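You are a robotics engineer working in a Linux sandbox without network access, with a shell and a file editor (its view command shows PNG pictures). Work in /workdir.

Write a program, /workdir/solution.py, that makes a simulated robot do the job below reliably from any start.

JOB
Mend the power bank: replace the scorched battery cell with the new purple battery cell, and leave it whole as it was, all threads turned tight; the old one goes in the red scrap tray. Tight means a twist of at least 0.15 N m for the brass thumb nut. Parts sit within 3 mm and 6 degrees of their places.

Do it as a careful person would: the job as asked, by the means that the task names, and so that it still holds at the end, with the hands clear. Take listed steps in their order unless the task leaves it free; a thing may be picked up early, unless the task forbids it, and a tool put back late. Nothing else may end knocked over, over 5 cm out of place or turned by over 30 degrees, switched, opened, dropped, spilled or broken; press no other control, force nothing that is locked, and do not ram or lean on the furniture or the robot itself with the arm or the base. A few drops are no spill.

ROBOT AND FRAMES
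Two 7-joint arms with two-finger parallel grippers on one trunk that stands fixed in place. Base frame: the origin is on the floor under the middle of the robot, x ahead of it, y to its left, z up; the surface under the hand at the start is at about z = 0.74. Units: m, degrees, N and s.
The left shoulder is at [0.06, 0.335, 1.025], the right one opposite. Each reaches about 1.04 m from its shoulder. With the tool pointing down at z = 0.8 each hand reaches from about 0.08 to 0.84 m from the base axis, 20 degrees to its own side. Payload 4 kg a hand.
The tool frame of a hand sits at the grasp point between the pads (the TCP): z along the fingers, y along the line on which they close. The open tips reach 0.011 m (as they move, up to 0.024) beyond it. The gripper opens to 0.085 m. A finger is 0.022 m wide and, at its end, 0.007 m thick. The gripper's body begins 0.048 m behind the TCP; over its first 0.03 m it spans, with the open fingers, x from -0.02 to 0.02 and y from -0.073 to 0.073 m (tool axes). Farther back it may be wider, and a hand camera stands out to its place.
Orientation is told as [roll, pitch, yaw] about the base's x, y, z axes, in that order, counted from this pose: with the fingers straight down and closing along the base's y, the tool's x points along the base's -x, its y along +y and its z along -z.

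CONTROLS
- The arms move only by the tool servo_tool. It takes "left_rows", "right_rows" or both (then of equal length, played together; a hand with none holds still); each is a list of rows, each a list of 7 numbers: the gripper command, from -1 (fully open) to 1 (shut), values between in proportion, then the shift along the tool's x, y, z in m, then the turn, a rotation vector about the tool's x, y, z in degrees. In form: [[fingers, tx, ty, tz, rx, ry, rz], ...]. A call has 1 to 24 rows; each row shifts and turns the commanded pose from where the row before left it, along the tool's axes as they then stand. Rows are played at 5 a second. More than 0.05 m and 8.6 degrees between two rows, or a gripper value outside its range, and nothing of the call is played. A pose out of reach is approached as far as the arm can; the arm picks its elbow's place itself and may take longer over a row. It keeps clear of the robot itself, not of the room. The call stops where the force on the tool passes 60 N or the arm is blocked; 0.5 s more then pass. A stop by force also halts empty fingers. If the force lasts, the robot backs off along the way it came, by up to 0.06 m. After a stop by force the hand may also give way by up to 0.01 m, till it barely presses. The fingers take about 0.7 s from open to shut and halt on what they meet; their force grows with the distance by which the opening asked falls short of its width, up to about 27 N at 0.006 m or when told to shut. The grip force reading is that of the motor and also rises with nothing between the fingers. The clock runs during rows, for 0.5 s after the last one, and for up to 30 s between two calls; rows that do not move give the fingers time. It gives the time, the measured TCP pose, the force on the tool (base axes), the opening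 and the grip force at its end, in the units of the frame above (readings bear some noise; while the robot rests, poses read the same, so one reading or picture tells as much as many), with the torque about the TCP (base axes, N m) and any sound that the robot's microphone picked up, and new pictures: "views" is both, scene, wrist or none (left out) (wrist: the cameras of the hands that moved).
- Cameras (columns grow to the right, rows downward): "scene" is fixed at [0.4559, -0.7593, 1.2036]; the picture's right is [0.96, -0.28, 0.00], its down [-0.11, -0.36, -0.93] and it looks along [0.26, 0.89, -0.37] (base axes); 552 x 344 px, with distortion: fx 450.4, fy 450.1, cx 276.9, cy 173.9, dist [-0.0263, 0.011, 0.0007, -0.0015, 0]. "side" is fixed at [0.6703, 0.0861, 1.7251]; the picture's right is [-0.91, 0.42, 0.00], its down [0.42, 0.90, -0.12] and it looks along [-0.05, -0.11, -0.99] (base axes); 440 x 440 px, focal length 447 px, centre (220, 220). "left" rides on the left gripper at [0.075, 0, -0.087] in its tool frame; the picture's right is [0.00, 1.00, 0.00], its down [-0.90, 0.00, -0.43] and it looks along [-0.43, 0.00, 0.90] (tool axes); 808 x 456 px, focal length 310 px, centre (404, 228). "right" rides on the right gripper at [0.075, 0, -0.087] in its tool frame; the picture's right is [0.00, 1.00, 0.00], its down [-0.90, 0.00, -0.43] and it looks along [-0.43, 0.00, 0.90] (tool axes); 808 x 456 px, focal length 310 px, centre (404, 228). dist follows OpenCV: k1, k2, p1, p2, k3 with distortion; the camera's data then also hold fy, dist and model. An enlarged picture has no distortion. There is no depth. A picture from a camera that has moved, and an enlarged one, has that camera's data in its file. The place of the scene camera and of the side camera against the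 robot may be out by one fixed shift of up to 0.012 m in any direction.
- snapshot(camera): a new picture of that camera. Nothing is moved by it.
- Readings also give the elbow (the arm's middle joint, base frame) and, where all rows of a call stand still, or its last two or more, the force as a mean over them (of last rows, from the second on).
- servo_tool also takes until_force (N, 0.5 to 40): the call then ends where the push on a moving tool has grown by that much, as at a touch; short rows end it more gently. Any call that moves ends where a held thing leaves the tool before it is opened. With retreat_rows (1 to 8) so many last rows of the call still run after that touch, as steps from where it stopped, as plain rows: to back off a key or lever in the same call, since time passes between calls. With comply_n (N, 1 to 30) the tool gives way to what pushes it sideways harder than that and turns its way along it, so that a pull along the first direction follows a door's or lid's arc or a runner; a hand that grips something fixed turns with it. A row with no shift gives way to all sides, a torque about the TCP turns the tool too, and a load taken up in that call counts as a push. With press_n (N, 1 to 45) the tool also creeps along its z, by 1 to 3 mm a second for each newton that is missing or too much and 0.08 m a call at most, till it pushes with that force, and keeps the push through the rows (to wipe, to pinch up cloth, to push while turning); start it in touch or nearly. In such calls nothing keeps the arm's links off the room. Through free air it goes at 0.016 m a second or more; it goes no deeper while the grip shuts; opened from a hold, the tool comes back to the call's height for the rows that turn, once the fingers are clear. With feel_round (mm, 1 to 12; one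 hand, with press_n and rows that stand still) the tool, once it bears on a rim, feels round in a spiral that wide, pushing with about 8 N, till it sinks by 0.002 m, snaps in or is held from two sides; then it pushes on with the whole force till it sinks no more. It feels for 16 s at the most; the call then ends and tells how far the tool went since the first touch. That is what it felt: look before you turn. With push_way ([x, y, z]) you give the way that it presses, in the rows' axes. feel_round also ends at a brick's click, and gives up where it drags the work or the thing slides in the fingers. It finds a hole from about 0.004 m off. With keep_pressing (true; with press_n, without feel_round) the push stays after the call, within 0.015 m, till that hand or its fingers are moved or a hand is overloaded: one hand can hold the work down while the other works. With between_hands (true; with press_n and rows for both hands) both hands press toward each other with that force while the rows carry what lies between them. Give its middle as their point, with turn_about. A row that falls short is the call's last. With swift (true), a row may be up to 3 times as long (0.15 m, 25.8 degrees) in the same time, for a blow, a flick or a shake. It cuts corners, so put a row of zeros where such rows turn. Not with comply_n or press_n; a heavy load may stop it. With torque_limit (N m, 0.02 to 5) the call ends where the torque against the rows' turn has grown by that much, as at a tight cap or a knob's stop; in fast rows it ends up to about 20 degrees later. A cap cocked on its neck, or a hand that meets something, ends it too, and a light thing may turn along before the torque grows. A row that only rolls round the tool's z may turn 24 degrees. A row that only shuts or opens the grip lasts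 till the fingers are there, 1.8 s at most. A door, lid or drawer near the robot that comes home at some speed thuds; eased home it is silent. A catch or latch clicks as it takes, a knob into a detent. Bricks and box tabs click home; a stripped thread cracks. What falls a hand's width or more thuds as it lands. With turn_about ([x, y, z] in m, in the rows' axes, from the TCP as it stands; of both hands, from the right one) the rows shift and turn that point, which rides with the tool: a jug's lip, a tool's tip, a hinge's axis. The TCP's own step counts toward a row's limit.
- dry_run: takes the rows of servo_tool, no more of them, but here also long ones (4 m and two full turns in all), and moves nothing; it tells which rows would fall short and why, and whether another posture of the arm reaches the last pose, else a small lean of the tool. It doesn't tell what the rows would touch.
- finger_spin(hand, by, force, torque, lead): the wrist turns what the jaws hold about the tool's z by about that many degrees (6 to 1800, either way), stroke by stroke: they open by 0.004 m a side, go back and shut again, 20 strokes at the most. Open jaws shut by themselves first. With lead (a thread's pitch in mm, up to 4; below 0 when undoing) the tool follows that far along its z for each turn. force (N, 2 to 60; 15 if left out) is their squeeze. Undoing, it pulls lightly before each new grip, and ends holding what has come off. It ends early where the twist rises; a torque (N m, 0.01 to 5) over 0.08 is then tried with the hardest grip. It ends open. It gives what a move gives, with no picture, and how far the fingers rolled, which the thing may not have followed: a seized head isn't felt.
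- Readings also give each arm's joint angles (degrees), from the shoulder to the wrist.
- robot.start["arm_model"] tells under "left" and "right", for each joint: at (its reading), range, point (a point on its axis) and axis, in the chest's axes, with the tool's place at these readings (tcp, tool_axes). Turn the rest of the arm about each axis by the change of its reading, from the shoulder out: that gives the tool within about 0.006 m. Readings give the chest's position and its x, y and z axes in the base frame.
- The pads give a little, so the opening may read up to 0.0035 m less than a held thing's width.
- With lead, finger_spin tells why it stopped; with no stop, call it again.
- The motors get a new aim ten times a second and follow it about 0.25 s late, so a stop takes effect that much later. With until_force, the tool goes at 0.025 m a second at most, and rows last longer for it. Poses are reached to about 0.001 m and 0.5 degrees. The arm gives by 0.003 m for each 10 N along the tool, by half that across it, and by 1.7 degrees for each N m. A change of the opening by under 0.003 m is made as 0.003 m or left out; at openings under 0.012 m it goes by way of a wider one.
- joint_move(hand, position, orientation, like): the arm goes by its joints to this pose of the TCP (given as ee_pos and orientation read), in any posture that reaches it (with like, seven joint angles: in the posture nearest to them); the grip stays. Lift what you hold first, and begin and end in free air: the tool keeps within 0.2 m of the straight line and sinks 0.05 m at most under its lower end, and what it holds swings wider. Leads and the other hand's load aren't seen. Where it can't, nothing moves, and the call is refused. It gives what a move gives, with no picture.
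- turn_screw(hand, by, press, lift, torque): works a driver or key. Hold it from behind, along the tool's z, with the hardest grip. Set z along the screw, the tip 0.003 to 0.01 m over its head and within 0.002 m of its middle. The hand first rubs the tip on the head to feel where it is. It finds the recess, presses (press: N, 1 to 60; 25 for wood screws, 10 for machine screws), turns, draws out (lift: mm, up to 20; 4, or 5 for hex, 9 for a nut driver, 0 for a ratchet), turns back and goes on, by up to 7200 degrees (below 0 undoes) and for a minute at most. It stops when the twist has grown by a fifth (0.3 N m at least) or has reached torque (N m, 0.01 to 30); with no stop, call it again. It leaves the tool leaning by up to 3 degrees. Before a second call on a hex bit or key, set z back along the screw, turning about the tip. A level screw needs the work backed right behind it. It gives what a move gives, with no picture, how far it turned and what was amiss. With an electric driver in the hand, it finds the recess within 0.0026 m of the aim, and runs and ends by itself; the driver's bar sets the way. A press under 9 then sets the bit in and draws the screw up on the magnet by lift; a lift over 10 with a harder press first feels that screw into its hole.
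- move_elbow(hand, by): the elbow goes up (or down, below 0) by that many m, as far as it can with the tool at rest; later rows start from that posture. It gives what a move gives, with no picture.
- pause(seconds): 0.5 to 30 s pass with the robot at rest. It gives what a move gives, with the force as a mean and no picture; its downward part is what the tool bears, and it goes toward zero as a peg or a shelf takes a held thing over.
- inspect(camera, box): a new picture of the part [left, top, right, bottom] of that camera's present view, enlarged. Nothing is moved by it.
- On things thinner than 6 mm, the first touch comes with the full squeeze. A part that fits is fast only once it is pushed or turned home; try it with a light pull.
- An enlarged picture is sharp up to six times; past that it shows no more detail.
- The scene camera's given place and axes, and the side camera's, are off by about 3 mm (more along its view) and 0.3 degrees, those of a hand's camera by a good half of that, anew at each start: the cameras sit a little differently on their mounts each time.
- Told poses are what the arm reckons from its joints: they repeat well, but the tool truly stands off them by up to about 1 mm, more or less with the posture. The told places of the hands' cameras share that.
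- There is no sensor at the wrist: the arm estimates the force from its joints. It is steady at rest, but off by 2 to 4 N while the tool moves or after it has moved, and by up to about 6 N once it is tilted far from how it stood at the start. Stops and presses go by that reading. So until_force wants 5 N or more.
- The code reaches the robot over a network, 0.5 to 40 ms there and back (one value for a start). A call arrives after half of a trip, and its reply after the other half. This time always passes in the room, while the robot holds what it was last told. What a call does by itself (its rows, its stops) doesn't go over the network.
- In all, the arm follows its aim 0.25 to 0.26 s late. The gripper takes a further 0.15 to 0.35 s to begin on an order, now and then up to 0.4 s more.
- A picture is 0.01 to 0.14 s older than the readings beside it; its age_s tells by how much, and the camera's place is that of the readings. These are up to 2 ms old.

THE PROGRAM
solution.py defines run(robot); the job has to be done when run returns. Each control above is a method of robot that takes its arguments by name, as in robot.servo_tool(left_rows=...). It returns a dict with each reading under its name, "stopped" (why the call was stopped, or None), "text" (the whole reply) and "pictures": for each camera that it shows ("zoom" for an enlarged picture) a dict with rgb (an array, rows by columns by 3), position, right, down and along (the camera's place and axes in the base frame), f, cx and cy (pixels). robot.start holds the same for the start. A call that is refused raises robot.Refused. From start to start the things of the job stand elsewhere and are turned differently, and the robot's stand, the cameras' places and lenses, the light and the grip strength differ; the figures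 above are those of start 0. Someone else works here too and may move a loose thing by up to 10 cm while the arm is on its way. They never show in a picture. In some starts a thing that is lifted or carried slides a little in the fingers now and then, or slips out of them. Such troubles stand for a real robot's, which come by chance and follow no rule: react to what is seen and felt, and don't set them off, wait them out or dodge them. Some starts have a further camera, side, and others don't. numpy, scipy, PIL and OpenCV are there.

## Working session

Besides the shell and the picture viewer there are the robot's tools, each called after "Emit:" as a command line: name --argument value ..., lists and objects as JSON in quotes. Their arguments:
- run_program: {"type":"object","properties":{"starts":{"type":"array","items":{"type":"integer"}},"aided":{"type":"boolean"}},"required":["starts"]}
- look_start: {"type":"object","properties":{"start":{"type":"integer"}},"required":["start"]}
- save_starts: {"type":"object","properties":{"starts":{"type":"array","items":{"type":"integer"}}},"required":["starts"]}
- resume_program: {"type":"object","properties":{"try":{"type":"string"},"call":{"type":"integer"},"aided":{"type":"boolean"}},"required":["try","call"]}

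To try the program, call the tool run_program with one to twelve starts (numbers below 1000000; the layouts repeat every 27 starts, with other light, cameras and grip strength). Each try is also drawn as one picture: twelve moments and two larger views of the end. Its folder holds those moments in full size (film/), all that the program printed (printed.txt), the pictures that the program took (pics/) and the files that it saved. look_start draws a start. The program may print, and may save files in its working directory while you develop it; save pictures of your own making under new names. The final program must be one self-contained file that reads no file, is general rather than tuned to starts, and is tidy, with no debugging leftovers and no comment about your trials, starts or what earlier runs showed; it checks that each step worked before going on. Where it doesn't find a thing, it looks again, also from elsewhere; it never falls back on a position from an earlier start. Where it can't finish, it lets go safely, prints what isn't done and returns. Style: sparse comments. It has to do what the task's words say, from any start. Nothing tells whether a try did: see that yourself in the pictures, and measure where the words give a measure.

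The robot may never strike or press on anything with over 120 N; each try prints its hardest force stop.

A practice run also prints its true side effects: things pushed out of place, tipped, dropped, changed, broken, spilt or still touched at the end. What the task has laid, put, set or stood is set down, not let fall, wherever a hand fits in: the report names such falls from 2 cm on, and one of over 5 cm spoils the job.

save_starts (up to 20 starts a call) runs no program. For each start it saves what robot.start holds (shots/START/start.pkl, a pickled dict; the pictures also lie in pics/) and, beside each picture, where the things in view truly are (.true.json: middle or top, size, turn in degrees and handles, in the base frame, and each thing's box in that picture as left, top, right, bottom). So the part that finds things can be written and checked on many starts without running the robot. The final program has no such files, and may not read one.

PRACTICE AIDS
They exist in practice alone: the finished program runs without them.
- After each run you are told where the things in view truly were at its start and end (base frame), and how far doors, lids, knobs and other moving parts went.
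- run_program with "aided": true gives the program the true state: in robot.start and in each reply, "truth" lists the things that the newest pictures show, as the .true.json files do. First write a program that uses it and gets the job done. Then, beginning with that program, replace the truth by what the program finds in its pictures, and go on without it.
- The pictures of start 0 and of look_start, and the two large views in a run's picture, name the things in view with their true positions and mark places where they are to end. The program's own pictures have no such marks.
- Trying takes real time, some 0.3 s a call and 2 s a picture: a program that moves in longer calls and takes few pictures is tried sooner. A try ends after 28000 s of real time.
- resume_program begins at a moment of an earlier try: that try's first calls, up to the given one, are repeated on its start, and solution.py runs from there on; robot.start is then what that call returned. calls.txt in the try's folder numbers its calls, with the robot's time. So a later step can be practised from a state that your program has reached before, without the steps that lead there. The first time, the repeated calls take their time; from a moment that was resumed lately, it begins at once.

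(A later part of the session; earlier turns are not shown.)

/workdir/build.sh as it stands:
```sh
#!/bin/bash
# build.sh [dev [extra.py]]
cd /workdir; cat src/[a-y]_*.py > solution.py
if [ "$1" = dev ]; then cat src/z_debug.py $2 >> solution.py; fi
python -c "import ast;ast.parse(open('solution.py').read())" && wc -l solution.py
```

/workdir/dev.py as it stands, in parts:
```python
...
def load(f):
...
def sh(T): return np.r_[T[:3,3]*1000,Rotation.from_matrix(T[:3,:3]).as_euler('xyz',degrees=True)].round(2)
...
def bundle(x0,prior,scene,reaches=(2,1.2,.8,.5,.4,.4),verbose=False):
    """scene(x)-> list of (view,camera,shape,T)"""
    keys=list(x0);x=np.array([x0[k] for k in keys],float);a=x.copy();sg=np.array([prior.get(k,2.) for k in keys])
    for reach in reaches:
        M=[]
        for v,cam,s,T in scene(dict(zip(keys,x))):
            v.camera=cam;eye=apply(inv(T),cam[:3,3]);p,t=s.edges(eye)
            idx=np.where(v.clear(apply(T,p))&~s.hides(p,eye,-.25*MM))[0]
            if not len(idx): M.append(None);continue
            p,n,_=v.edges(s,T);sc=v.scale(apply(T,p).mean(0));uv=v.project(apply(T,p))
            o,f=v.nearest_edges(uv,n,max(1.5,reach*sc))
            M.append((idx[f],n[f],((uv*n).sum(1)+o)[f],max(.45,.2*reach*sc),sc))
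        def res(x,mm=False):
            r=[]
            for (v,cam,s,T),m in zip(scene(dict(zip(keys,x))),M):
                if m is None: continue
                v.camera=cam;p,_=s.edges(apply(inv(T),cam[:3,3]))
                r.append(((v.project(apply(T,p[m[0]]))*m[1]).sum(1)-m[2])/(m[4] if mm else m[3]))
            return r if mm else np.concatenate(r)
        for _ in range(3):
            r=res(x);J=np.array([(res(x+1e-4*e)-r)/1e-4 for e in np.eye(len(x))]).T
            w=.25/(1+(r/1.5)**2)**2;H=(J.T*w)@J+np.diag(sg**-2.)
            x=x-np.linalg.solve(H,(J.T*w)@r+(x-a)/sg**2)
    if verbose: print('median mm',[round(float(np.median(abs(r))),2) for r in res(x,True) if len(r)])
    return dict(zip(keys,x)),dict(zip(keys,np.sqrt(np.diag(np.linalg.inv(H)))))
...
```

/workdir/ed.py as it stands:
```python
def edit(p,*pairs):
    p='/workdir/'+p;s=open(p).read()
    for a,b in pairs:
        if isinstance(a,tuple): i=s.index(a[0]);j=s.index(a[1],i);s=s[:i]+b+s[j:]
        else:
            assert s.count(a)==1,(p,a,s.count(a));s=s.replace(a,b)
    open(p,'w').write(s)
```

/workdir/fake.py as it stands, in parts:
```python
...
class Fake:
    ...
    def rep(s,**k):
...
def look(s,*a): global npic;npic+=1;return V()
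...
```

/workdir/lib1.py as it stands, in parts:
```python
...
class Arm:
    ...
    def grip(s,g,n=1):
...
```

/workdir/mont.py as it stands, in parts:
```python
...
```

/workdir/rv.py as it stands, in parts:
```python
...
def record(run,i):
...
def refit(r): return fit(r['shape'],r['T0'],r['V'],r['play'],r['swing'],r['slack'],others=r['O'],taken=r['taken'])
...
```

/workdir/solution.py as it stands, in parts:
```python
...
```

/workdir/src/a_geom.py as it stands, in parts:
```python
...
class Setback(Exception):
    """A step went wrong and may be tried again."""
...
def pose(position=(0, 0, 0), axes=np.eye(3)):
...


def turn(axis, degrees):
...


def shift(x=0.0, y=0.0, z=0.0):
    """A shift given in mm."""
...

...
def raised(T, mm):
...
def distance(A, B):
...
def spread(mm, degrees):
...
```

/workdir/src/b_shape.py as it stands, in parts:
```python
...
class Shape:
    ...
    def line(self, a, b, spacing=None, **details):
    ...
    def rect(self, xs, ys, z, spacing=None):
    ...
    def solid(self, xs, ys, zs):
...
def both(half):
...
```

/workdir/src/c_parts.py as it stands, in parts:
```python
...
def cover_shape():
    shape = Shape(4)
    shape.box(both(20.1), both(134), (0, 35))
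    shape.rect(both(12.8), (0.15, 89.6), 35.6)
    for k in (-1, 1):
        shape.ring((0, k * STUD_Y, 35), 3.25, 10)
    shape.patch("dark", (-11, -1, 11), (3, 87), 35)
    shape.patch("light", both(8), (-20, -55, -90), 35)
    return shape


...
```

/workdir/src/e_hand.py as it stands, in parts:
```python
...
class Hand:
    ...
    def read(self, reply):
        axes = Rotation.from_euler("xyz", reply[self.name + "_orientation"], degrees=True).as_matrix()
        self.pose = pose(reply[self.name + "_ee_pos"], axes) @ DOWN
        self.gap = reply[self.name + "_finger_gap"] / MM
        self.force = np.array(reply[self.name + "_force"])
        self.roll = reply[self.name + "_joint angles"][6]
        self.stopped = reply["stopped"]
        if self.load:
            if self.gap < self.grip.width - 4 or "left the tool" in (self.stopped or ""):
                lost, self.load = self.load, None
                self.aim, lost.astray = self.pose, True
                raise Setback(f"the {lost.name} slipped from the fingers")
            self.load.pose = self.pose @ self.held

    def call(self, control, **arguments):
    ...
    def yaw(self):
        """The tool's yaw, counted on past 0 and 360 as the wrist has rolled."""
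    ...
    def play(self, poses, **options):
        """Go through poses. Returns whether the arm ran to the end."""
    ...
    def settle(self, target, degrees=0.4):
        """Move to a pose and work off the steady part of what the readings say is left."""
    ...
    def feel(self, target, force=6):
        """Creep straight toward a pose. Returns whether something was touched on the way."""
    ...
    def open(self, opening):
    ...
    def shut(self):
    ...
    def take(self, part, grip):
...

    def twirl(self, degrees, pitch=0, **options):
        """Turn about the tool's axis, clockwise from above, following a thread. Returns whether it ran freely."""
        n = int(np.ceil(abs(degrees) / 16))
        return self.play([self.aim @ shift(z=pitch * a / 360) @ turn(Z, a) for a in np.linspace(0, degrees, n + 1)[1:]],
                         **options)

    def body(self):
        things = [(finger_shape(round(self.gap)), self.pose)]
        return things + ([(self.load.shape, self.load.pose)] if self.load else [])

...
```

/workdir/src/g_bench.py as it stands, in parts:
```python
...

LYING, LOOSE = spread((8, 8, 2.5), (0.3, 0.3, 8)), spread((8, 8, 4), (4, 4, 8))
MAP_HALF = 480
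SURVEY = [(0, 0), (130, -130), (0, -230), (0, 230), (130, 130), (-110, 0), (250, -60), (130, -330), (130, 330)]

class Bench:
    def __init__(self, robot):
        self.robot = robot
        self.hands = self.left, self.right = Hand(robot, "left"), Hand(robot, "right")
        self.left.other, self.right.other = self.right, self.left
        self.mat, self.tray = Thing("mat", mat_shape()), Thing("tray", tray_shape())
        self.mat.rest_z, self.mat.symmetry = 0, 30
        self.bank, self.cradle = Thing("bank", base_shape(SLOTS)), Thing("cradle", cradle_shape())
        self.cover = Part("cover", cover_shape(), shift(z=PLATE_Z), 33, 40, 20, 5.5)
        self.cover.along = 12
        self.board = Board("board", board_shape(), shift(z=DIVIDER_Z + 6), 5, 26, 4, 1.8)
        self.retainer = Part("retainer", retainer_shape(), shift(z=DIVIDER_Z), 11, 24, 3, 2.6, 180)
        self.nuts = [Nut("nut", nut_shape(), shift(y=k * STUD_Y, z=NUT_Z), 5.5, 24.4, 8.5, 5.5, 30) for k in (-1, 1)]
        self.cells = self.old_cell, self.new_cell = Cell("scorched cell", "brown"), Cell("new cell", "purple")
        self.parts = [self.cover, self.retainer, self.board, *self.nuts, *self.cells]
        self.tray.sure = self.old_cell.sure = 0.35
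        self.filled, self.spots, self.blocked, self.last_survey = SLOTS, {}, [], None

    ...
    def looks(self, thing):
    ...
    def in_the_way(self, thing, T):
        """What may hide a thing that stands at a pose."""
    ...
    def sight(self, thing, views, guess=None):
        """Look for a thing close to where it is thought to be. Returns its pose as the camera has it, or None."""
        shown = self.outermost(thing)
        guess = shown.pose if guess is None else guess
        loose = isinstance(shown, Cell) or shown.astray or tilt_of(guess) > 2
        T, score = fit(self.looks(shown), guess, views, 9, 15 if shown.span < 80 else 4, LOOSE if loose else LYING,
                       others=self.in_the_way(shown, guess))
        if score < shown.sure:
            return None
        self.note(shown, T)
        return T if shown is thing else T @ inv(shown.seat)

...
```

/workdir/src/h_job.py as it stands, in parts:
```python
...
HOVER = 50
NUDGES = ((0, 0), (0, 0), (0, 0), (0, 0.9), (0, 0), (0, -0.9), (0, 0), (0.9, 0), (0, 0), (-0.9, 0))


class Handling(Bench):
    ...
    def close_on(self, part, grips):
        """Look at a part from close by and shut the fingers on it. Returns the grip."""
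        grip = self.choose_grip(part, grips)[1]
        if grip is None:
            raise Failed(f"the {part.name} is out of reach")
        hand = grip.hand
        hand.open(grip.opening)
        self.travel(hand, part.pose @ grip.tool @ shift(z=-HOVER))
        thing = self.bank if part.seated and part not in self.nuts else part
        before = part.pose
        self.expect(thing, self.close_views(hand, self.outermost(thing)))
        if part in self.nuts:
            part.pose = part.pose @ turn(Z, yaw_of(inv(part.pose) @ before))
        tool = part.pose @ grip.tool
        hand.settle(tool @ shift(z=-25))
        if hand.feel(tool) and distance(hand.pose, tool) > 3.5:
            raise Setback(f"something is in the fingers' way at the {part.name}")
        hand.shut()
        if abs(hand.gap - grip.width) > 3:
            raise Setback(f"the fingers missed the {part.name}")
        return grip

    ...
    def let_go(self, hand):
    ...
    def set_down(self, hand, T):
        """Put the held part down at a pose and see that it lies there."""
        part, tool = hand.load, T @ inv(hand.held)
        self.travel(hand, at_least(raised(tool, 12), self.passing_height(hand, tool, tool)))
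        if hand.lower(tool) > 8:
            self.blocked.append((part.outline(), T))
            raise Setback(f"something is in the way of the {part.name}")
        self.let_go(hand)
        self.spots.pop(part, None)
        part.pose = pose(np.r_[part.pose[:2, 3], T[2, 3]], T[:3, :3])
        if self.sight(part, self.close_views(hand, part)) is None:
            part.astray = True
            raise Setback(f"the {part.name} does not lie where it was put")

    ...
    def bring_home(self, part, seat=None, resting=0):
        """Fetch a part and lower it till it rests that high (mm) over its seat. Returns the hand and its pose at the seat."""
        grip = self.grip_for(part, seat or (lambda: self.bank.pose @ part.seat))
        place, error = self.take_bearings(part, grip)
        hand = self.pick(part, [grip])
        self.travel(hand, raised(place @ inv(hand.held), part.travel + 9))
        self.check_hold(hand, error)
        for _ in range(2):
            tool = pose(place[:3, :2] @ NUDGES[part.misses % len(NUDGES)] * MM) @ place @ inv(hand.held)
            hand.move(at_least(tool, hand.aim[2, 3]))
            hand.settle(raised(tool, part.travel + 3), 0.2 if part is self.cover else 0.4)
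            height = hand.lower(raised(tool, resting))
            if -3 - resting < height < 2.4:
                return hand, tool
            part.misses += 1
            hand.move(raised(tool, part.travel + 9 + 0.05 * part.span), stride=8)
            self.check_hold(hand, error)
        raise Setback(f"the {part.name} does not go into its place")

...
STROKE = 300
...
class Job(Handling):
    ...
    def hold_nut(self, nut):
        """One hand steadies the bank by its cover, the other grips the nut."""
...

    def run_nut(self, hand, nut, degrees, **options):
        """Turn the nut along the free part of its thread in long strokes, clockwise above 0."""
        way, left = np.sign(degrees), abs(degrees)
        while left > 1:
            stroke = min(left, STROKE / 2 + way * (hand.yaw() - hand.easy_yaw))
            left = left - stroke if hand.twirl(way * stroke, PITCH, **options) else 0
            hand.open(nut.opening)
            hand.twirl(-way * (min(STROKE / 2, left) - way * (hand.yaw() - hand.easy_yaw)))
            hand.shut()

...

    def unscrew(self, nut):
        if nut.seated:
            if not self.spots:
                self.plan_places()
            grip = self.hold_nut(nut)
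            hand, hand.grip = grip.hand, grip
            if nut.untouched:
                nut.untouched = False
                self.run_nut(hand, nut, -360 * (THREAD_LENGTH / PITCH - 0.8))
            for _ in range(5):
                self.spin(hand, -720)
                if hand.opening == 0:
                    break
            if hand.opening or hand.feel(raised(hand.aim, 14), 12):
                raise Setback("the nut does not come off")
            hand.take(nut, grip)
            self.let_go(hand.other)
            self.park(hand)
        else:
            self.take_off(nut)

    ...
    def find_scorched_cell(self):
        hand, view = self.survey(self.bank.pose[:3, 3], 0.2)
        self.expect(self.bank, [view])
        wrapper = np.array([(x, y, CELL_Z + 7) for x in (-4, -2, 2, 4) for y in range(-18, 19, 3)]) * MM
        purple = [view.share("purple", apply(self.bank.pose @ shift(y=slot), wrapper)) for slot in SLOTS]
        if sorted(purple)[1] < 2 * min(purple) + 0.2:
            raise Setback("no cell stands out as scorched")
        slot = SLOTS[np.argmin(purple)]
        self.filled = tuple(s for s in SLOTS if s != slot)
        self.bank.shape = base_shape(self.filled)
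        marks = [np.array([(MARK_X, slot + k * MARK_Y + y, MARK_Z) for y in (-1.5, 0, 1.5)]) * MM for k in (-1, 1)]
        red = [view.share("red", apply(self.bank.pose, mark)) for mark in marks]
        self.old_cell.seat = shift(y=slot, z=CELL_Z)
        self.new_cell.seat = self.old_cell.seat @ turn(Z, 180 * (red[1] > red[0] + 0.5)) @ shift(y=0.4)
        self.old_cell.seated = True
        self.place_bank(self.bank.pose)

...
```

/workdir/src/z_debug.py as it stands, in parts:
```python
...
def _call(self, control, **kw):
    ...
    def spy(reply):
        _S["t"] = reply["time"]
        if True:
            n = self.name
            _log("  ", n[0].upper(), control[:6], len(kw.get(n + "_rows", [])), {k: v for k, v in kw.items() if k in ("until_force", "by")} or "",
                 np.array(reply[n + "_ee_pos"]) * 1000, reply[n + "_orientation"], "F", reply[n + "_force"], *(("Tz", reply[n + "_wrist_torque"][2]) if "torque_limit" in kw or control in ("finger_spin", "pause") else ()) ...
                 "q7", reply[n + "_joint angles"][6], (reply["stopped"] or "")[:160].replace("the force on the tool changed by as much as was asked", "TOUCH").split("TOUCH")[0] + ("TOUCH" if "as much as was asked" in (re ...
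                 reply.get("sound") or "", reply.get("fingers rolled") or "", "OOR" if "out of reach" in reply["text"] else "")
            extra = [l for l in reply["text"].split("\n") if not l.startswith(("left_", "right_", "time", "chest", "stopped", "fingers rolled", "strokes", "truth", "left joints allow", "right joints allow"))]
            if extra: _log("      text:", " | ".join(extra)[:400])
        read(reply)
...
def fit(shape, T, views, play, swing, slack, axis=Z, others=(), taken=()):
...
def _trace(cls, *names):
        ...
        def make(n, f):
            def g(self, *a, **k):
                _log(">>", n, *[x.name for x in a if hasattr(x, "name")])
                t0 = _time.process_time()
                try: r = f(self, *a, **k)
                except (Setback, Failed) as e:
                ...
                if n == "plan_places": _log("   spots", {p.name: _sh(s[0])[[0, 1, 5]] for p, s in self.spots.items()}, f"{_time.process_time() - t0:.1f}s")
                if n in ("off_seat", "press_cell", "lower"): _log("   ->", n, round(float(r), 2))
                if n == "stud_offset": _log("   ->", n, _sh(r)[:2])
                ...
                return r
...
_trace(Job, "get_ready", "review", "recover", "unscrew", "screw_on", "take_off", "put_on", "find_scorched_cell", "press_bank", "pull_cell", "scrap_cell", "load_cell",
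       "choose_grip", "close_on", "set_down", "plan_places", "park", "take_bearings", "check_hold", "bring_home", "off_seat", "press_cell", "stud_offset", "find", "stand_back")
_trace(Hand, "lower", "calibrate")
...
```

```bash
cd /workdir && python - <<'E'
from ed import edit
edit('src/c_parts.py',('''    shape.box(both(20.1), both(134), (0, 35))
    shape.rect(both(12.8), (0.15, 89.6), 35.6)
    for k in (-1, 1):
''','''    shape.solid(both(20.1), both(134), (0, 35))
    shape.rect(both(12.8), (0.15, 89.6), 35.6)
    for k in (-1, 1):
        shape.line((k * 20.1, -134, 35), (k * 20.1, 134, 35), face=-k * X)  # a bevel blurs the near edge
        shape.line((-20.1, k * 134, 35), (20.1, k * 134, 35), 1.5)
'''))
E
cat > /tmp/cv.py <<'E'
__name__='x'
exec(open('/workdir/rv.py').read())
for run in ('018_start0','018_start21','018_start5','018_start7'):
    F=pickle.load(open(f'/workdir/runs/{run}/fits.pkl','rb'));print(run)
    for i,r in enumerate(F):
        if r['name']=='cover':
            r=record(run,i);o=[];near=r['play']<10 and r['views'][0][1][2,3]<0.97 and min(abs(r['T0'][2,3]*1e3-e) for e in(745,749))<.1
            if near and abs((inv(r['T0'])@r['V'][0].camera)[0,3])>.02:
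                for z in (2.5,.5,.25):
                    r['slack']=r['slack'].copy();r['slack'][2]=z*MM;T,s=refit(r);o.append(f"{s:.2f} {sh(inv(r['T0'])@T)[:3].round(1)}")
                print(i,*[f"{x:26s}" for x in o])
            else:
                T,s=refit(r)
                if distance(T,r['T'])>.6 or s<r['score']-.08: print('  changed',i,r['play'],f"{r['score']:.2f}->{s:.2f}",sh(inv(r['T'])@T))
E
python /tmp/cv.py
```

```text
018_start0
103 0.95 [-0.1  0.4  0.3]      0.95 [-0.2  0.4  0.3]      0.95 [-0.2  0.4  0.2]     
110 1.00 [0.1 0.4 0.6]         1.00 [0.1 0.4 0.6]         1.00 [0.1 0.4 0.5]        
111 0.90 [-0.6 -1.4 -0.3]      0.90 [-0.6 -1.4 -0.2]      0.90 [-0.5 -1.3 -0.1]     
118 0.88 [-1.2 -1.2  0.2]      0.88 [-1.2 -1.2  0.1]      0.88 [-1.1 -1.2  0.1]     
018_start21
70 0.97 [-0.1  0.5  0.4]      0.97 [-0.1  0.5  0.3]      0.97 [-0.1  0.5  0.3]     
77 1.00 [-0.1  1.2  0.7]      1.00 [-0.4  1.3  0. ]      1.00 [-0.4  1.3  0. ]     
78 0.90 [-0.2 -1.7 -0.5]      0.90 [ 0.  -1.6 -0.1]      0.90 [ 0.1 -1.6 -0. ]     
89 0.92 [-0.5 -0.3  0.5]      0.92 [-0.5 -0.3  0.5]      0.91 [-0.6 -0.3  0.4]     
96 0.92 [ 0.   0.5 -0.4]      0.94 [-0.   0.5 -0.3]      0.92 [-0.   0.5 -0.2]     
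018_start5
78 0.93 [-0.9  0.3 -0.1]      0.94 [-0.9  0.3 -0.1]      0.94 [-0.9  0.3 -0. ]     
85 0.95 [-1.2  0.7  0.1]      0.94 [-1.2  0.7  0.1]      0.95 [-1.2  0.7  0.1]     
86 0.93 [ 1.2 -0.4 -1.1]      0.93 [ 1.5 -0.4 -0.3]      0.93 [ 1.6 -0.4 -0.1]     
93 1.00 [-0.2 -0.4 -2.2]      0.99 [-0.4 -0.8 -0.8]      0.85 [-0.5 -0.9 -0.2]     
018_start7
72 0.97 [-1.1 -0.1 -0.3]      0.97 [-1.1 -0.1 -0.3]      0.96 [-1.1 -0.1 -0.2]     
79 0.95 [-2.1 -0.5 -0.5]      0.95 [-2.1 -0.5 -0.3]      0.95 [-2.  -0.5 -0.2]     
80 0.81 [1.3 0.2 0.7]         0.81 [1.3 0.2 0.6]         0.81 [1.2 0.3 0.4]        
87 0.94 [0.6 1.  0.2]         0.94 [0.6 1.  0.1]         0.94 [0.6 1.1 0. ]        
```

```bash
cd /workdir && cat > /tmp/exp.py <<'E'

# ===== experiment
np.set_printoptions(precision=1, suppress=True, linewidth=200)
class _R:
    def __init__(s, r):
        s._r = r; s.start = dict(r.start); s.start["pictures"] = {n: r.snapshot(camera=n)["pictures"][n] for n in ("left", "right")}
        s.start.setdefault("stopped", None)
    def __getattr__(s, n): return getattr(s._r, n)
def run(robot):
    r = _R(robot)
    L, R = Hand(r, "left"), Hand(r, "right"); L.other, R.other = R, L
    h = L; h.opening = 37; T = h.pose.copy(); c = T[:3, 3] - 0.022 * Z
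    h.look(c, 70)
    for k, dz in enumerate((0, 1, 2, 3, 0.5, -0.5, -1, -1.5, 0, 1.5, 2.5, 3.5, -2)):
        if k: h.settle(raised(T, 10)); h.feel(raised(T, dz), 15)
        p0 = (h.pose - T)[:3, 3] / MM; f0 = h.force[2]
        h.shut()
        print(dz, p0, f0, "->", (h.pose - T)[:3, 3] / MM, h.force[2], round(h.gap, 1))
        if k == 0 or h.gap < 20: h.look(c, 70)
        h.open(37)
E
cat src/[a-y]_*.py /tmp/exp.py > solution.py; python -c "import solution"; sed -n '158,161p' runs/018_start5/calls.txt
```

```text
158 422.9 s servo_tool
159 425.2 s servo_tool
160 426.4 s servo_tool
161 428.2 s servo_tool
```

Emit:
resume_program --try "018_start5" --call 159

```text
start 5: the program ran to its end; ended at 512 s after 83 calls; force stops 0; side effects: none; picture: runs/024_start5/film.png
truly, at the start (base frame, m): power bank cover middle [0.655, 0.01, 0.766], turned -90.0 degrees; purple battery cell middle [0.653, -0.22, 0.754], turned -97.0 degrees; brass thumb nut middle [0.655, 0.131, 0.79], turned -90.0 degrees; brass thumb nut middle [0.655, -0.111, 0.79], turned -90.0 degrees; red scrap tray inside top [0.737, 0.2, 0.749], turned -90.0 degrees; cell cradle middle [0.725, -0.19, 0.75], turned -90.0 degrees; power bank middle [0.655, 0.01, 0.77], turned -90.0 degrees; blue work mat middle [0.665, 0.01, 0.742], turned -90.0 degrees; red scrap tray middle [0.737, 0.2, 0.758], turned -90.0 degrees
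truly, at the end (base frame, m): cell retainer middle [0.655, 0.009, 0.771], turned -90.0 degrees; charge board middle [0.655, 0.009, 0.777], turned -90.0 degrees; power bank cover middle [0.579, -0.08, 0.762], turned -90.0 degrees; purple battery cell middle [0.654, 0.081, 0.758], turned -90.0 degrees; purple battery cell middle [0.653, -0.22, 0.754], turned -97.0 degrees; purple battery cell middle [0.655, -0.061, 0.758], turned -90.0 degrees; brass thumb nut middle [0.654, 0.2, 0.751], turned -84.0 degrees; brass thumb nut middle [0.719, -0.103, 0.751], turned -125.0 degrees; scorched battery cell middle [0.654, 0.01, 0.758], turned -90.0 degrees; red scrap tray inside top [0.737, 0.2, 0.749], turned -90.0 degrees; power bank middle [0.654, 0.01, 0.77], turned -90.0 degrees; blue work mat middle [0.665, 0.01, 0.742], turned -90.0 degrees; red scrap tray middle [0.737, 0.2, 0.758], turned -90.0 degrees; cell cradle middle [0.725, -0.19, 0.75], turned -90.0 degrees; power bank leaflet middle [1.037, 0.019, 0.873], turned -79.0 degrees
0 [0. 0. 0.] 2.7 -> [-0.1 -0.1  0.1] 3.1 26.1
1 [-0.1 -0.1  1.6] 4.7 -> [ 0.3 -0.6  3.3] 6.3 0.0
2 [-0.9  0.2  1.6] 3.2 -> [-0.5 -0.1  3.3] 6.3 0.0
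3 [0.2 0.  2.6] 3.3 -> [ 0.4 -0.3  3.4] 4.3 0.0
0.5 [0.7 0.  0.5] 3.2 -> [0.7 0.  0.9] 3.5 26.1
-0.5 [-0.1  0.2 -0.5] 3.9 -> [-0.1  0.2 -0.4] 4.1 26.1
-1 [-0.3  0.6 -0.5] 0.9 -> [-0.3  0.6 -0.5] 0.9 26.1
-1.5 [ 0.  -0.5 -1.8] 3.9 -> [-0.1 -0.5 -0.9] 7.5 26.1
0 [ 0.  -0.5  0. ] 3.1 -> [ 0.  -0.5  0. ] 3.1 26.1
1.5 [-0.4  0.1  1.4] 5.2 -> [ 0.1 -0.3  3.2] 7.2 0.0
2.5 [-0.4  0.2  3.1] 2.3 -> [-0.3  0.   3.4] 3.5 0.0
3.5 [-0.2  0.2  2.6] 3.5 -> [-0.4  0.4  3.7] 3.0 0.0
-2 [-0.1  0.2 -1.9] 3.7 -> [ 0.  -0.3 -0.8] 4.9 26.1
```

```bash
cd /workdir
python - <<'E'
from ed import edit
edit('src/g_bench.py',
('''LYING, LOOSE = spread((8, 8, 2.5), (0.3, 0.3, 8)), spread((8, 8, 4), (4, 4, 8))
''','''LYING, LOOSE = spread((8, 8, 2.5), (0.3, 0.3, 8)), spread((8, 8, 4), (4, 4, 8))
CLOSED = spread((8, 8, 0.4), (0.3, 0.3, 8))
'''),
('''5, 26, 4, 1.8)''','''5, 26, 4, 2.9)'''),
('''11, 24, 3, 2.6, 180)''','''11, 24, 3, 3.1, 180)'''),
('''        T, score = fit(self.looks(shown), guess, views, 9, 15 if shown.span < 80 else 4, LOOSE if loose else LYING,
                       others=self.in_the_way(shown, guess))
''','''        slack = LOOSE if loose else CLOSED if shown is self.cover and shown.seated else LYING
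        T, score = fit(self.looks(shown), guess, views, 9, 15 if shown.span < 80 else 4, slack,
                       others=self.in_the_way(shown, guess))
'''))
edit('src/e_hand.py',
('''        self.force = np.array(reply[self.name + "_force"])
''','''        self.torque = reply[self.name + "_wrist_torque"][2]
'''),
(('''    def twirl(self''','''    def body(self'''),'''    def twirl(self, degrees, pitch=0):
        """Turn about the tool's axis, clockwise from above, following a thread."""
        n = int(np.ceil(abs(degrees) / 16))
        if not self.play([self.aim @ shift(z=pitch * a / 360) @ turn(Z, a) for a in np.linspace(0, degrees, n + 1)[1:]]):
            raise Setback(f"the {self.name} hand was stopped in a turn: {self.stopped}")

'''))
edit('src/h_job.py',
('''NUDGES = ((0, 0), (0, 0), (0, 0), (0, 0.9), (0, 0), (0, -0.9), (0, 0), (0.9, 0), (0, 0), (-0.9, 0))
''','''NUDGES = ((0, 0), (0, -0.8), (0, 0.8), (0, 0), (0.9, 0), (-0.9, 0), (0, 0), (0, 1.4), (0, -1.4))
'''),
('''        for _ in range(2):
            tool = pose(place''','''        for _ in range(3):
            tool = pose(place'''),
('''            if -3 - resting < height < 2.4:''','''            if -3 - resting < height < (3.2 if part in self.nuts else 2.4):'''),
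(('''    def run_nut(self''','''    def unscrew(self'''),'''    def regrip(self, hand, nut, stroke):
        """Take the nut anew, with the wrist wound back for a stroke of twice that many degrees."""
        hand.open(nut.opening)
        hand.twirl(hand.yaw() - hand.easy_yaw - stroke)
        hand.shut()

    def run_nut(self, hand, nut, turns):
        """Turn the nut along the free part of its thread in long strokes, clockwise above 0."""
        way, left = np.sign(turns), 360 * abs(turns)
        while left > 1:
            stroke = min(left, STROKE / 2 + way * (hand.yaw() - hand.easy_yaw))
            hand.twirl(way * stroke, PITCH)
            left -= stroke
            self.regrip(hand, nut, way * (STROKE / 2 if way > 0 else min(STROKE / 2, left)))

    def tighten(self, hand, nut):
        """Turn in small steps till the nut is tight. Returns whether it is.

        The twist reading is rough, so the sign is that the fingers ride over the nut's ribs, near 0.25 N m.
        """
        for _ in range(4):
            gaps, twists = [hand.gap] * 5, [0.0] * 9
            for _ in range(STROKE // 8):
                hand.twirl(8, PITCH)
                gaps.append(hand.gap)
                twists.append(hand.torque)
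                ridden = gaps[-4] > min(gaps[:-4]) + 0.6 and np.mean(twists[-9:]) > 0.08
                if ridden or np.mean(twists[-4:]) > 0.32:
                    return True
            self.regrip(hand, nut, STROKE / 2)
        return False

    def spin_off(self, hand, nut):
        """Undo the last of the thread. Returns whether the hand is left holding the loose nut."""
        for _ in range(5):
            hand.call("finger_spin", hand=hand.name, by=-720, lead=-PITCH)
            if hand.gap < nut.width + 4:
                hand.opening = 0
                return not hand.feel(raised(hand.aim, 14), 12)
            hand.opening = round(hand.gap)
        return False

'''),
(('''            hand, hand.grip = grip.hand, grip
            if nut.untouched:''','''            hand.take(nut, grip)'''),'''            hand = grip.hand
            if nut.untouched:
                nut.untouched = False
                self.run_nut(hand, nut, 0.8 - THREAD_LENGTH / PITCH)
            if not self.spin_off(hand, nut):
                raise Setback("the nut does not come off")
'''),
(('''        grip = self.hold_nut(nut)
        hand, hand.grip = grip.hand, grip
        self.run_nut(hand, nut, 360 * (THREAD_LENGTH / PITCH - 1.4)''','''        self.let_go(hand)
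        nut.seat = shift(y=end'''),'''        hand = self.hold_nut(nut).hand
        self.run_nut(hand, nut, THREAD_LENGTH / PITCH - 0.55)
        tight = self.tighten(hand, nut)
'''),
('''@ shift(y=0.4)''','''@ shift(y=0.1)'''))
edit('src/z_debug.py',('''if "torque_limit" in kw or control in ("finger_spin", "pause") else ())''','''if control in ("finger_spin", "pause") or (len(kw.get(n + "_rows", [])) == 1 and abs(kw[n + "_rows"][0][6]) > 5) else ())'''),
('''"gap", round(''','''*(("grip", reply[n + "_grasp_force"]) if control == "finger_spin" else ()), "gap", round('''),
('''"off_seat", "press_cell", "lower"):''','''"off_seat", "press_cell", "lower", "tighten"):'''),
('''"stud_offset", "find",''','''"stud_offset", "tighten", "find",'''))
E
grep -n "\.force" src/*.py fake.py; grep -n "wrist_torque\|finger_spin\|def servo" fake.py; ls runs/018_start0/pics/0{14,18}* ; python mont.py /tmp/m.png 1 1200 start0/pics/000_scene.png
```

```text
27:    def servo_tool(s,left_rows=None,right_rows=None,**k):
37:    def finger_spin(s,hand,by,**k):
runs/018_start0/pics/014_left.json
runs/018_start0/pics/014_left.png
runs/018_start0/pics/018_right.json
runs/018_start0/pics/018_right.png
```

```bash
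cd /workdir && cat fake.py; ls runs/00[1-9]*/pics | head -40 | tr '\n' ' '
```

```text
import sys,time,os
exec(open('/workdir/dev.py').read())
def layout(k):
    seen={}
    for f in glob.glob(f'/workdir/shots/{k}/pics/*.true.json'):
        for t in json.load(open(f))['things']:
            if 'centre' in t: seen[t['name']]=t
    b=seen['power bank cover']['centre'];P={}
    P['bank']=level(b[0],b[1],MAT_Z);P['mat']=level(b[0]+.01,b[1],MAT_Z);P['cradle']=level(b[0]+.07,b[1]-.2,MAT_Z)
    t=seen.get('red scrap tray',dict(centre=[b[0]+.082,b[1]+.19],yaw=-90));P['tray']=level(*t['centre'][:2],MAT_Z,t['yaw']+90)
    t=seen['purple battery cell'];P['new cell']=level(*t['centre'],t['yaw']+90)
    return P
class Fake:
    class Refused(Exception): pass
    def __init__(s,k):
        s.start=pickle.load(open(f'/workdir/shots/{k}/start.pkl','rb'));s.r=dict(s.start);s.t=0;s.T={};s.width=0;s.maxs=0
        for n in('left','right'):
            s.T[n]=pose(s.r[n+'_ee_pos'],Rotation.from_euler('xyz',s.r[n+'_orientation'],degrees=True).as_matrix())@DOWN
        s.yaw={}
    def rep(s,**k):
        for n,T in s.T.items():
            s.r[n+'_ee_pos']=list(T[:3,3]);s.r[n+'_orientation']=list(Rotation.from_matrix((T@DOWN)[:3,:3]).as_euler('xyz',degrees=True))
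            if n in s.yaw: s.r[n+'_joint angles']=[0]*6+[(s.yaw[n]-200)*.8 if n=='right' else (160-s.yaw[n])*.8]
        return {**s.r,'text':'','stopped':None,'time':s.t,**k}
    def joint_move(s,hand,position,orientation,like):
        s.T[hand]=tool_pose(position,orientation[2]);s.yaw[hand]=orientation[2];s.t+=14;return s.rep()
    def servo_tool(s,left_rows=None,right_rows=None,**k):
        n,rows=('left',left_rows) if left_rows else ('right',right_rows);assert 1<=len(rows)<=24
        for r in rows:
            assert np.linalg.norm(r[1:4])<=.05 and (np.linalg.norm(r[4:])<=8.6 or (np.linalg.norm(r[4:6])<1e-6 and abs(r[6])<24)) and -1<=r[0]<=1,r
            s.T[n]=s.T[n]@twist(np.r_[r[1:4],np.radians(r[4:])]);s.yaw[n]+=wrap(attitude(s.T[n])[0]-s.yaw[n])
            assert abs(s.yaw[n]-(200 if n=='right' else 160))<165,s.yaw
            h=getattr(job,n);st=h.stretch(s.T[n]);s.maxs=max(s.maxs,st)
            if st>.735: print('   OUT OF REACH',n,sh(s.T[n]),round(st,3))
        g=(1-rows[-1][0])/2*85;s.r[n+'_finger_gap']=(max(g,(h.load and h.grip.width) or s.widths.get(n,0)) if g==0 else g)*MM
        s.t+=.2*len(rows)+.6;return s.rep()
    def finger_spin(s,hand,by,**k):
        s.t+=50
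        if by>0: s.r[hand+'_finger_gap']=.036;return s.rep(stopped='the twist rose to the torque asked for')
        return s.rep()
class V:
    def colour_match(s,*a): return 1
    def share(s,c,p): return 0 if c=='red' else float(np.linalg.norm(p.mean(0)[:2]-job.bank.pose[:2,3]-(0,SL*MM))>.03)
def look(s,*a): global npic;npic+=1;return V()
Hand.look=look;Hand.calibrate=lambda s:True
def lower(s,target,force=0): s.feel(target);return 0
Hand.lower=lower
def fit(shape,T,views,play,*a,**k):
    if play>100:
        for t in [job.mat,job.bank,job.tray,job.cradle,job.new_cell]:
            if t.shape.rods is shape.rods: return P[t.name],1
        if shape is job.cover.shape: return P['bank']@job.cover.seat,1
    return T,1
cg=Job.choose_grip
def choose(s,part,grips):
    t=time.time();r=cg(s,part,grips)
    if r[1]:
        robot.widths[r[1].hand.name]=r[1].width
        if V1 or r[0]<4 or part is s.new_cell: print('   grip',part.name,round(r[0],1),r[1].hand.name,'cost',round(r[1].cost,1),'yaw/lean',round(attitude(part.pose@r[1].tool)[0]),np.degrees(attitude(part.pose@r[1].tool)[1]),r[1].opening,f'{time.time()-t:.1f}s')
    else: print('   no grip',part.name)
    return r
Job.choose_grip=choose
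def plan_view(job,extra):
    im=np.full((640,420,3),235,np.uint8)
    def px(p): q=apply(inv(job.mat.pose),p);return np.c_[q[:,0]*1000+150,320-q[:,1]*1000].astype(np.int32)
    def poly(s,T,c,fill=True):
        h=cv2.convexHull(px(apply(T,s.skin(1))));cv2.fillConvexPoly(im,h,c) if fill else cv2.polylines(im,[h],True,c)
    poly(job.mat.outline(),job.mat.pose,(120,160,220))
    for t,c in((job.bank,(40,40,40)),(job.tray,(200,40,40)),(job.cradle,(240,170,190)),(job.new_cell,(140,60,200))): poly(t.outline(),t.pose,c)
    for p,(T,z) in job.spots.items(): poly(p.outline(),T,dict(cover=(150,150,150),retainer=(255,255,240),board=(30,130,60),nut=(230,200,0))[p.name]);poly(*z,(0,0,0),False)
    cv2.putText(im,extra,(5,20),0,.7,(0,0,0),2);return im
pl=Job.plan_places
def plan(s):
    t=time.time();pl(s);ims.append(plan_view(s,str(k)));print(f'   plan {time.time()-t:.1f}s',len(s.spots))
Job.plan_places=plan
ims=[];V1=len(sys.argv)==2
for k in map(int,sys.argv[1:]) if len(sys.argv)>1 else range(27):
    SL=(0,71,-71)[k%3] if 'END' in os.environ else 0;P=layout(k);robot=Fake(k);robot.widths={};job=Job(robot);npic=0;print('layout',k)
    for name,step in job.steps():
        try: step()
        except (Setback,Failed) as e: print('   FAIL',name,e);break
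    job.stand_back();print(f'   time {robot.t:.0f} pics {npic} max stretch {robot.maxs:.3f}')
save(ims,cols=min(7,len(ims)),w=280)
runs/003_start0/pics: 000_left.json 000_left.png 000_right.json 000_right.png 000_scene.json 000_scene.png 000_side.json 000_side.png 003_right.json 003_right.png 004_zoom.json 004_zoom.png 005_zoom.json 005_zoom.png 006_zoom.json 006_zoom.png 007_zoom.json 007_zoom.png 010_right.json 010_right.png 012_right.json 012_right.png 013_zoom.json 013_zoom.png  runs/004_start0/pics: 000_left.json 000_left.png 000_right.json 000_right.png 000_scene.json 000_scene.png 000_side.json 000_side.png 005_right.json 005_right.png 006_zoom.json 006_zoom.png 008_right.json 
```

```bash
cd /workdir && python mont.py /tmp/m.png 4 400 runs/003_start0/pics/0{03,04,05,06,07,10,12,13}_*.png
```

```text
(no output)
```

View /tmp/m.png

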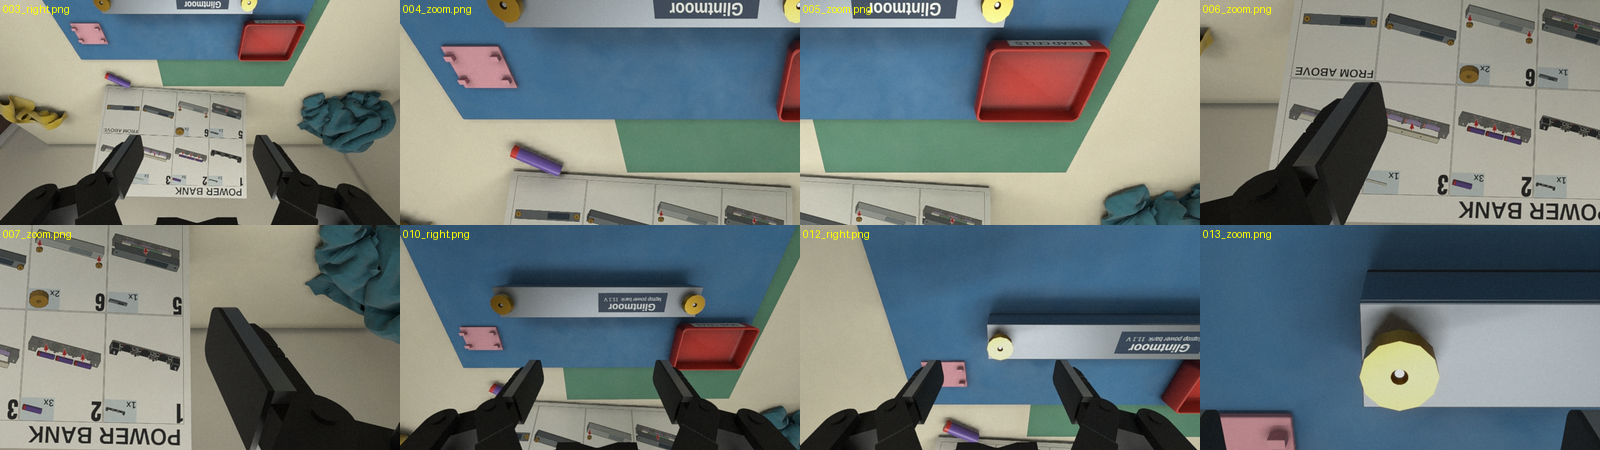

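```bash
cd /workdir && python - <<'E'
from ed import edit
edit('fake.py',("        s.t+=.2*len(rows)+.6;return s.rep()","        s.r[n+'_wrist_torque']=[0,0,.4 if len(rows)==1 else 0];s.t+=.2*len(rows)+.6;return s.rep()"))
E
python fake.py 1 22 9 15 2>&1 | cut -c1-150; ./build.sh dev; sed -n '/def hold_nut/,/cover, board and retainer/p' src/h_job.py | tail -n 48
```

```text
layout 1
   plan 1.4s 5
   no grip new cell
   grip new cell 7.0 left cost 3.6 yaw/lean 144 [-21.16  -29.125   0.   ] 28 0.1s
   grip new cell 6.4 right cost 2.4 yaw/lean 180 [ -0. -24.   0.] 28 0.0s
   grip new cell 6.4 right cost 2.4 yaw/lean 180 [ -0. -24.   0.] 28 0.0s
   time 846 pics 80 max stretch 0.729
layout 22
   plan 2.4s 5
   no grip new cell
   grip new cell 4.3 right cost 7.4 yaw/lean 168 [-11.227 -52.82    0.   ] 76 0.9s
   grip new cell 7.4 right cost 0.0 yaw/lean 180 [ 0.  0. -0.] 28 0.0s
   grip new cell 7.4 right cost 0.0 yaw/lean 180 [ 0.  0. -0.] 28 0.0s
   time 846 pics 80 max stretch 0.728
layout 9
   plan 2.6s 5
   grip new cell -20.0 left cost 1.8 yaw/lean 95 [-17.932  -1.569   0.   ] 28 0.1s
   grip new cell 6.8 right cost 2.6 yaw/lean 95 [  1.133 -12.951   0.   ] 28 0.3s
   grip new cell 7.4 left cost 1.8 yaw/lean 135 [-12.728 -12.728   0.   ] 28 0.0s
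   grip new cell 7.4 left cost 1.8 yaw/lean 135 [-12.728 -12.728   0.   ] 28 0.0s
   time 841 pics 80 max stretch 0.724
layout 15
   plan 2.9s 5
   grip new cell 7.4 right cost 1.2 yaw/lean 177 [ -0.628 -11.984   0.   ] 28 0.0s
   grip new cell 7.4 right cost 1.2 yaw/lean 177 [ -0.628 -11.984   0.   ] 28 0.0s
   grip new cell 7.4 right cost 1.2 yaw/lean 177 [ -0.628 -11.984   0.   ] 28 0.0s
   time 823 pics 78 max stretch 0.709
1749 solution.py

    def spin_off(self, hand, nut):
        """Undo the last of the thread. Returns whether the hand is left holding the loose nut."""
        for _ in range(5):
            hand.call("finger_spin", hand=hand.name, by=-720, lead=-PITCH)
            if hand.gap < nut.width + 4:
                hand.opening = 0
                return not hand.feel(raised(hand.aim, 14), 12)
            hand.opening = round(hand.gap)
        return False

    def unscrew(self, nut):
        if nut.seated:
            if not self.spots:
                self.plan_places()
            grip = self.hold_nut(nut)
            hand = grip.hand
            if nut.untouched:
                nut.untouched = False
                self.run_nut(hand, nut, 0.8 - THREAD_LENGTH / PITCH)
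            if not self.spin_off(hand, nut):
                raise Setback("the nut does not come off")
            hand.take(nut, grip)
            self.let_go(hand.other)
            self.park(hand)
        else:
            self.take_off(nut)

    def screw_on(self, nut):
        end = np.sign(nut.seat[1, 3])

        def on_stud():
            nut.seat = shift(y=end * STUD_Y, z=NUT_Z + THREAD_LENGTH) @ turn(Z, yaw_of(inv(self.bank.pose) @ nut.pose))
            return self.bank.pose @ nut.seat

        if nut.seated:
            self.unscrew(nut)
        self.leave_seated(self.bring_home(nut, on_stud)[0])
        hand = self.hold_nut(nut).hand
        self.run_nut(hand, nut, THREAD_LENGTH / PITCH - 0.55)
        tight = self.tighten(hand, nut)
        self.let_go(hand)
        nut.seat = shift(y=end * STUD_Y, z=NUT_Z)
        self.place_bank(self.bank.pose)
        self.check_seat(nut, hand, tight)
        self.let_go(hand.other)

    # ------------------------------------------------------------ cover, board and retainer
```

```bash
cd /workdir && python - <<'E'
from ed import edit
edit('src/h_job.py',("by=-720, lead=-PITCH)","by=-720, force=30, lead=-PITCH)"))
E
./build.sh dev
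```

```text
1749 solution.py
```

Emit:
run_program --starts '[28,49,36,42]' --aided true

```text
start 28: the program ran to its end; ended at 1099 s after 568 calls; force stops 0; side effects: none; picture: runs/025_start28/film.png
truly, at the start (base frame, m): power bank cover middle [0.705, 0.06, 0.766], turned -90.0 degrees; purple battery cell middle [0.834, -0.025, 0.754], turned 144.0 degrees; brass thumb nut middle [0.705, 0.181, 0.79], turned -90.0 degrees; brass thumb nut middle [0.705, -0.061, 0.79], turned -90.0 degrees; red scrap tray inside top [0.725, 0.275, 0.749], turned -77.0 degrees; red scrap tray middle [0.725, 0.275, 0.758], turned -77.0 degrees; power bank middle [0.705, 0.06, 0.77], turned -90.0 degrees; blue work mat middle [0.715, 0.06, 0.742], turned -90.0 degrees
truly, at the end (base frame, m): power bank cover middle [0.705, 0.061, 0.766], turned -89.0 degrees; purple battery cell middle [0.705, 0.061, 0.758], turned -90.0 degrees; brass thumb nut middle [0.704, 0.182, 0.79], turned 12.0 degrees; brass thumb nut middle [0.705, -0.06, 0.79], turned -138.0 degrees; scorched battery cell middle [0.726, 0.278, 0.758], turned 133.0 degrees; red scrap tray inside top [0.725, 0.275, 0.749], turned -77.0 degrees; red scrap tray middle [0.725, 0.275, 0.758], turned -77.0 degrees
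Setback: the cover slipped from the fingers
Setback: the board slipped from the fingers
Done: the new cell is in, the bank is shut tight and the scorched cell lies in the tray.

start 49: the program ran to its end; ended at 1098 s after 581 calls; force stops 0; side effects: none; picture: runs/025_start49/film.png
truly, at the start (base frame, m): power bank cover middle [0.655, -0.04, 0.766], turned -90.0 degrees; purple battery cell middle [0.837, -0.147, 0.749], turned 78.0 degrees; brass thumb nut middle [0.655, 0.081, 0.79], turned -90.0 degrees; brass thumb nut middle [0.655, -0.161, 0.79], turned -90.0 degrees; red scrap tray inside top [0.737, 0.15, 0.749], turned -90.0 degrees; power bank middle [0.655, -0.04, 0.77], turned -90.0 degrees; cell cradle middle [0.725, -0.24, 0.75], turned -90.0 degrees; blue work mat middle [0.665, -0.04, 0.742], turned -90.0 degrees
truly, at the end (base frame, m): power bank cover middle [0.655, -0.039, 0.766], turned -90.0 degrees; purple battery cell middle [0.655, -0.038, 0.758], turned -90.0 degrees; brass thumb nut middle [0.655, 0.083, 0.79], turned 129.0 degrees; brass thumb nut middle [0.654, -0.159, 0.79], turned -149.0 degrees; scorched battery cell middle [0.738, 0.149, 0.758], turned -90.0 degrees; red scrap tray inside top [0.737, 0.15, 0.749], turned -90.0 degrees; cell cradle middle [0.725, -0.24, 0.75], turned -90.0 degrees
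Setback: the bank is not where it was
Done: the new cell is in, the bank is shut tight and the scorched cell lies in the tray.

start 36: the program ran to its end; ended at 995 s after 539 calls; force stops 0; side effects: none; picture: runs/025_start36/film.png
truly, at the start (base frame, m): power bank cover middle [0.605, 0.11, 0.766], turned -90.0 degrees; purple battery cell middle [0.736, -0.033, 0.754], turned -86.0 degrees; brass thumb nut middle [0.605, 0.231, 0.79], turned -90.0 degrees; brass thumb nut middle [0.605, -0.011, 0.79], turned -90.0 degrees; red scrap tray inside top [0.687, 0.3, 0.749], turned -90.0 degrees; cell cradle middle [0.675, -0.09, 0.75], turned -90.0 degrees; power bank middle [0.605, 0.11, 0.77], turned -90.0 degrees; blue work mat middle [0.615, 0.11, 0.742], turned -90.0 degrees; red scrap tray middle [0.687, 0.3, 0.758], turned -90.0 degrees
truly, at the end (base frame, m): power bank cover middle [0.606, 0.11, 0.766], turned -90.0 degrees; purple battery cell middle [0.606, 0.11, 0.758], turned -90.0 degrees; brass thumb nut middle [0.607, 0.231, 0.79], turned -19.0 degrees; brass thumb nut middle [0.605, -0.011, 0.79], turned -151.0 degrees; scorched battery cell middle [0.688, 0.302, 0.758], turned -120.0 degrees; red scrap tray inside top [0.687, 0.3, 0.749], turned -90.0 degrees; red scrap tray middle [0.687, 0.3, 0.758], turned -90.0 degrees; power bank middle [0.606, 0.11, 0.77], turned -90.0 degrees; blue work mat middle [0.615, 0.11, 0.742], turned -90.0 degrees
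Done: the new cell is in, the bank is shut tight and the scorched cell lies in the tray.

start 42: the program ran to its end; ended at 1078 s after 624 calls; force stops 0; side effects: none; picture: runs/025_start42/film.png
truly, at the start (base frame, m): power bank cover middle [0.605, 0.11, 0.766], turned -90.0 degrees; purple battery cell middle [0.726, -0.106, 0.755], turned 177.0 degrees; brass thumb nut middle [0.605, 0.231, 0.79], turned -90.0 degrees; brass thumb nut middle [0.605, -0.011, 0.79], turned -90.0 degrees; red scrap tray inside top [0.71, 0.181, 0.749], turned -178.0 degrees; cell cradle middle [0.675, -0.09, 0.75], turned -90.0 degrees; power bank middle [0.605, 0.11, 0.77], turned -90.0 degrees; red scrap tray middle [0.71, 0.181, 0.758], turned -178.0 degrees; blue work mat middle [0.615, 0.11, 0.742], turned -90.0 degrees
truly, at the end (base frame, m): power bank cover middle [0.604, 0.111, 0.766], turned -90.0 degrees; purple battery cell middle [0.604, 0.111, 0.758], turned -90.0 degrees; brass thumb nut middle [0.604, 0.232, 0.79], turned -99.0 degrees; brass thumb nut middle [0.603, -0.01, 0.79], turned -160.0 degrees; scorched battery cell middle [0.709, 0.182, 0.758], turned -178.0 degrees; red scrap tray inside top [0.71, 0.181, 0.749], turned -178.0 degrees; power bank middle [0.604, 0.111, 0.77], turned -90.0 degrees; blue work mat middle [0.615, 0.11, 0.742], turned -90.0 degrees; red scrap tray middle [0.71, 0.181, 0.758], turned -178.0 degrees
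Setback: the cover does not go into its place
Done: the new cell is in, the bank is shut tight and the scorched cell lies in the tray.
```

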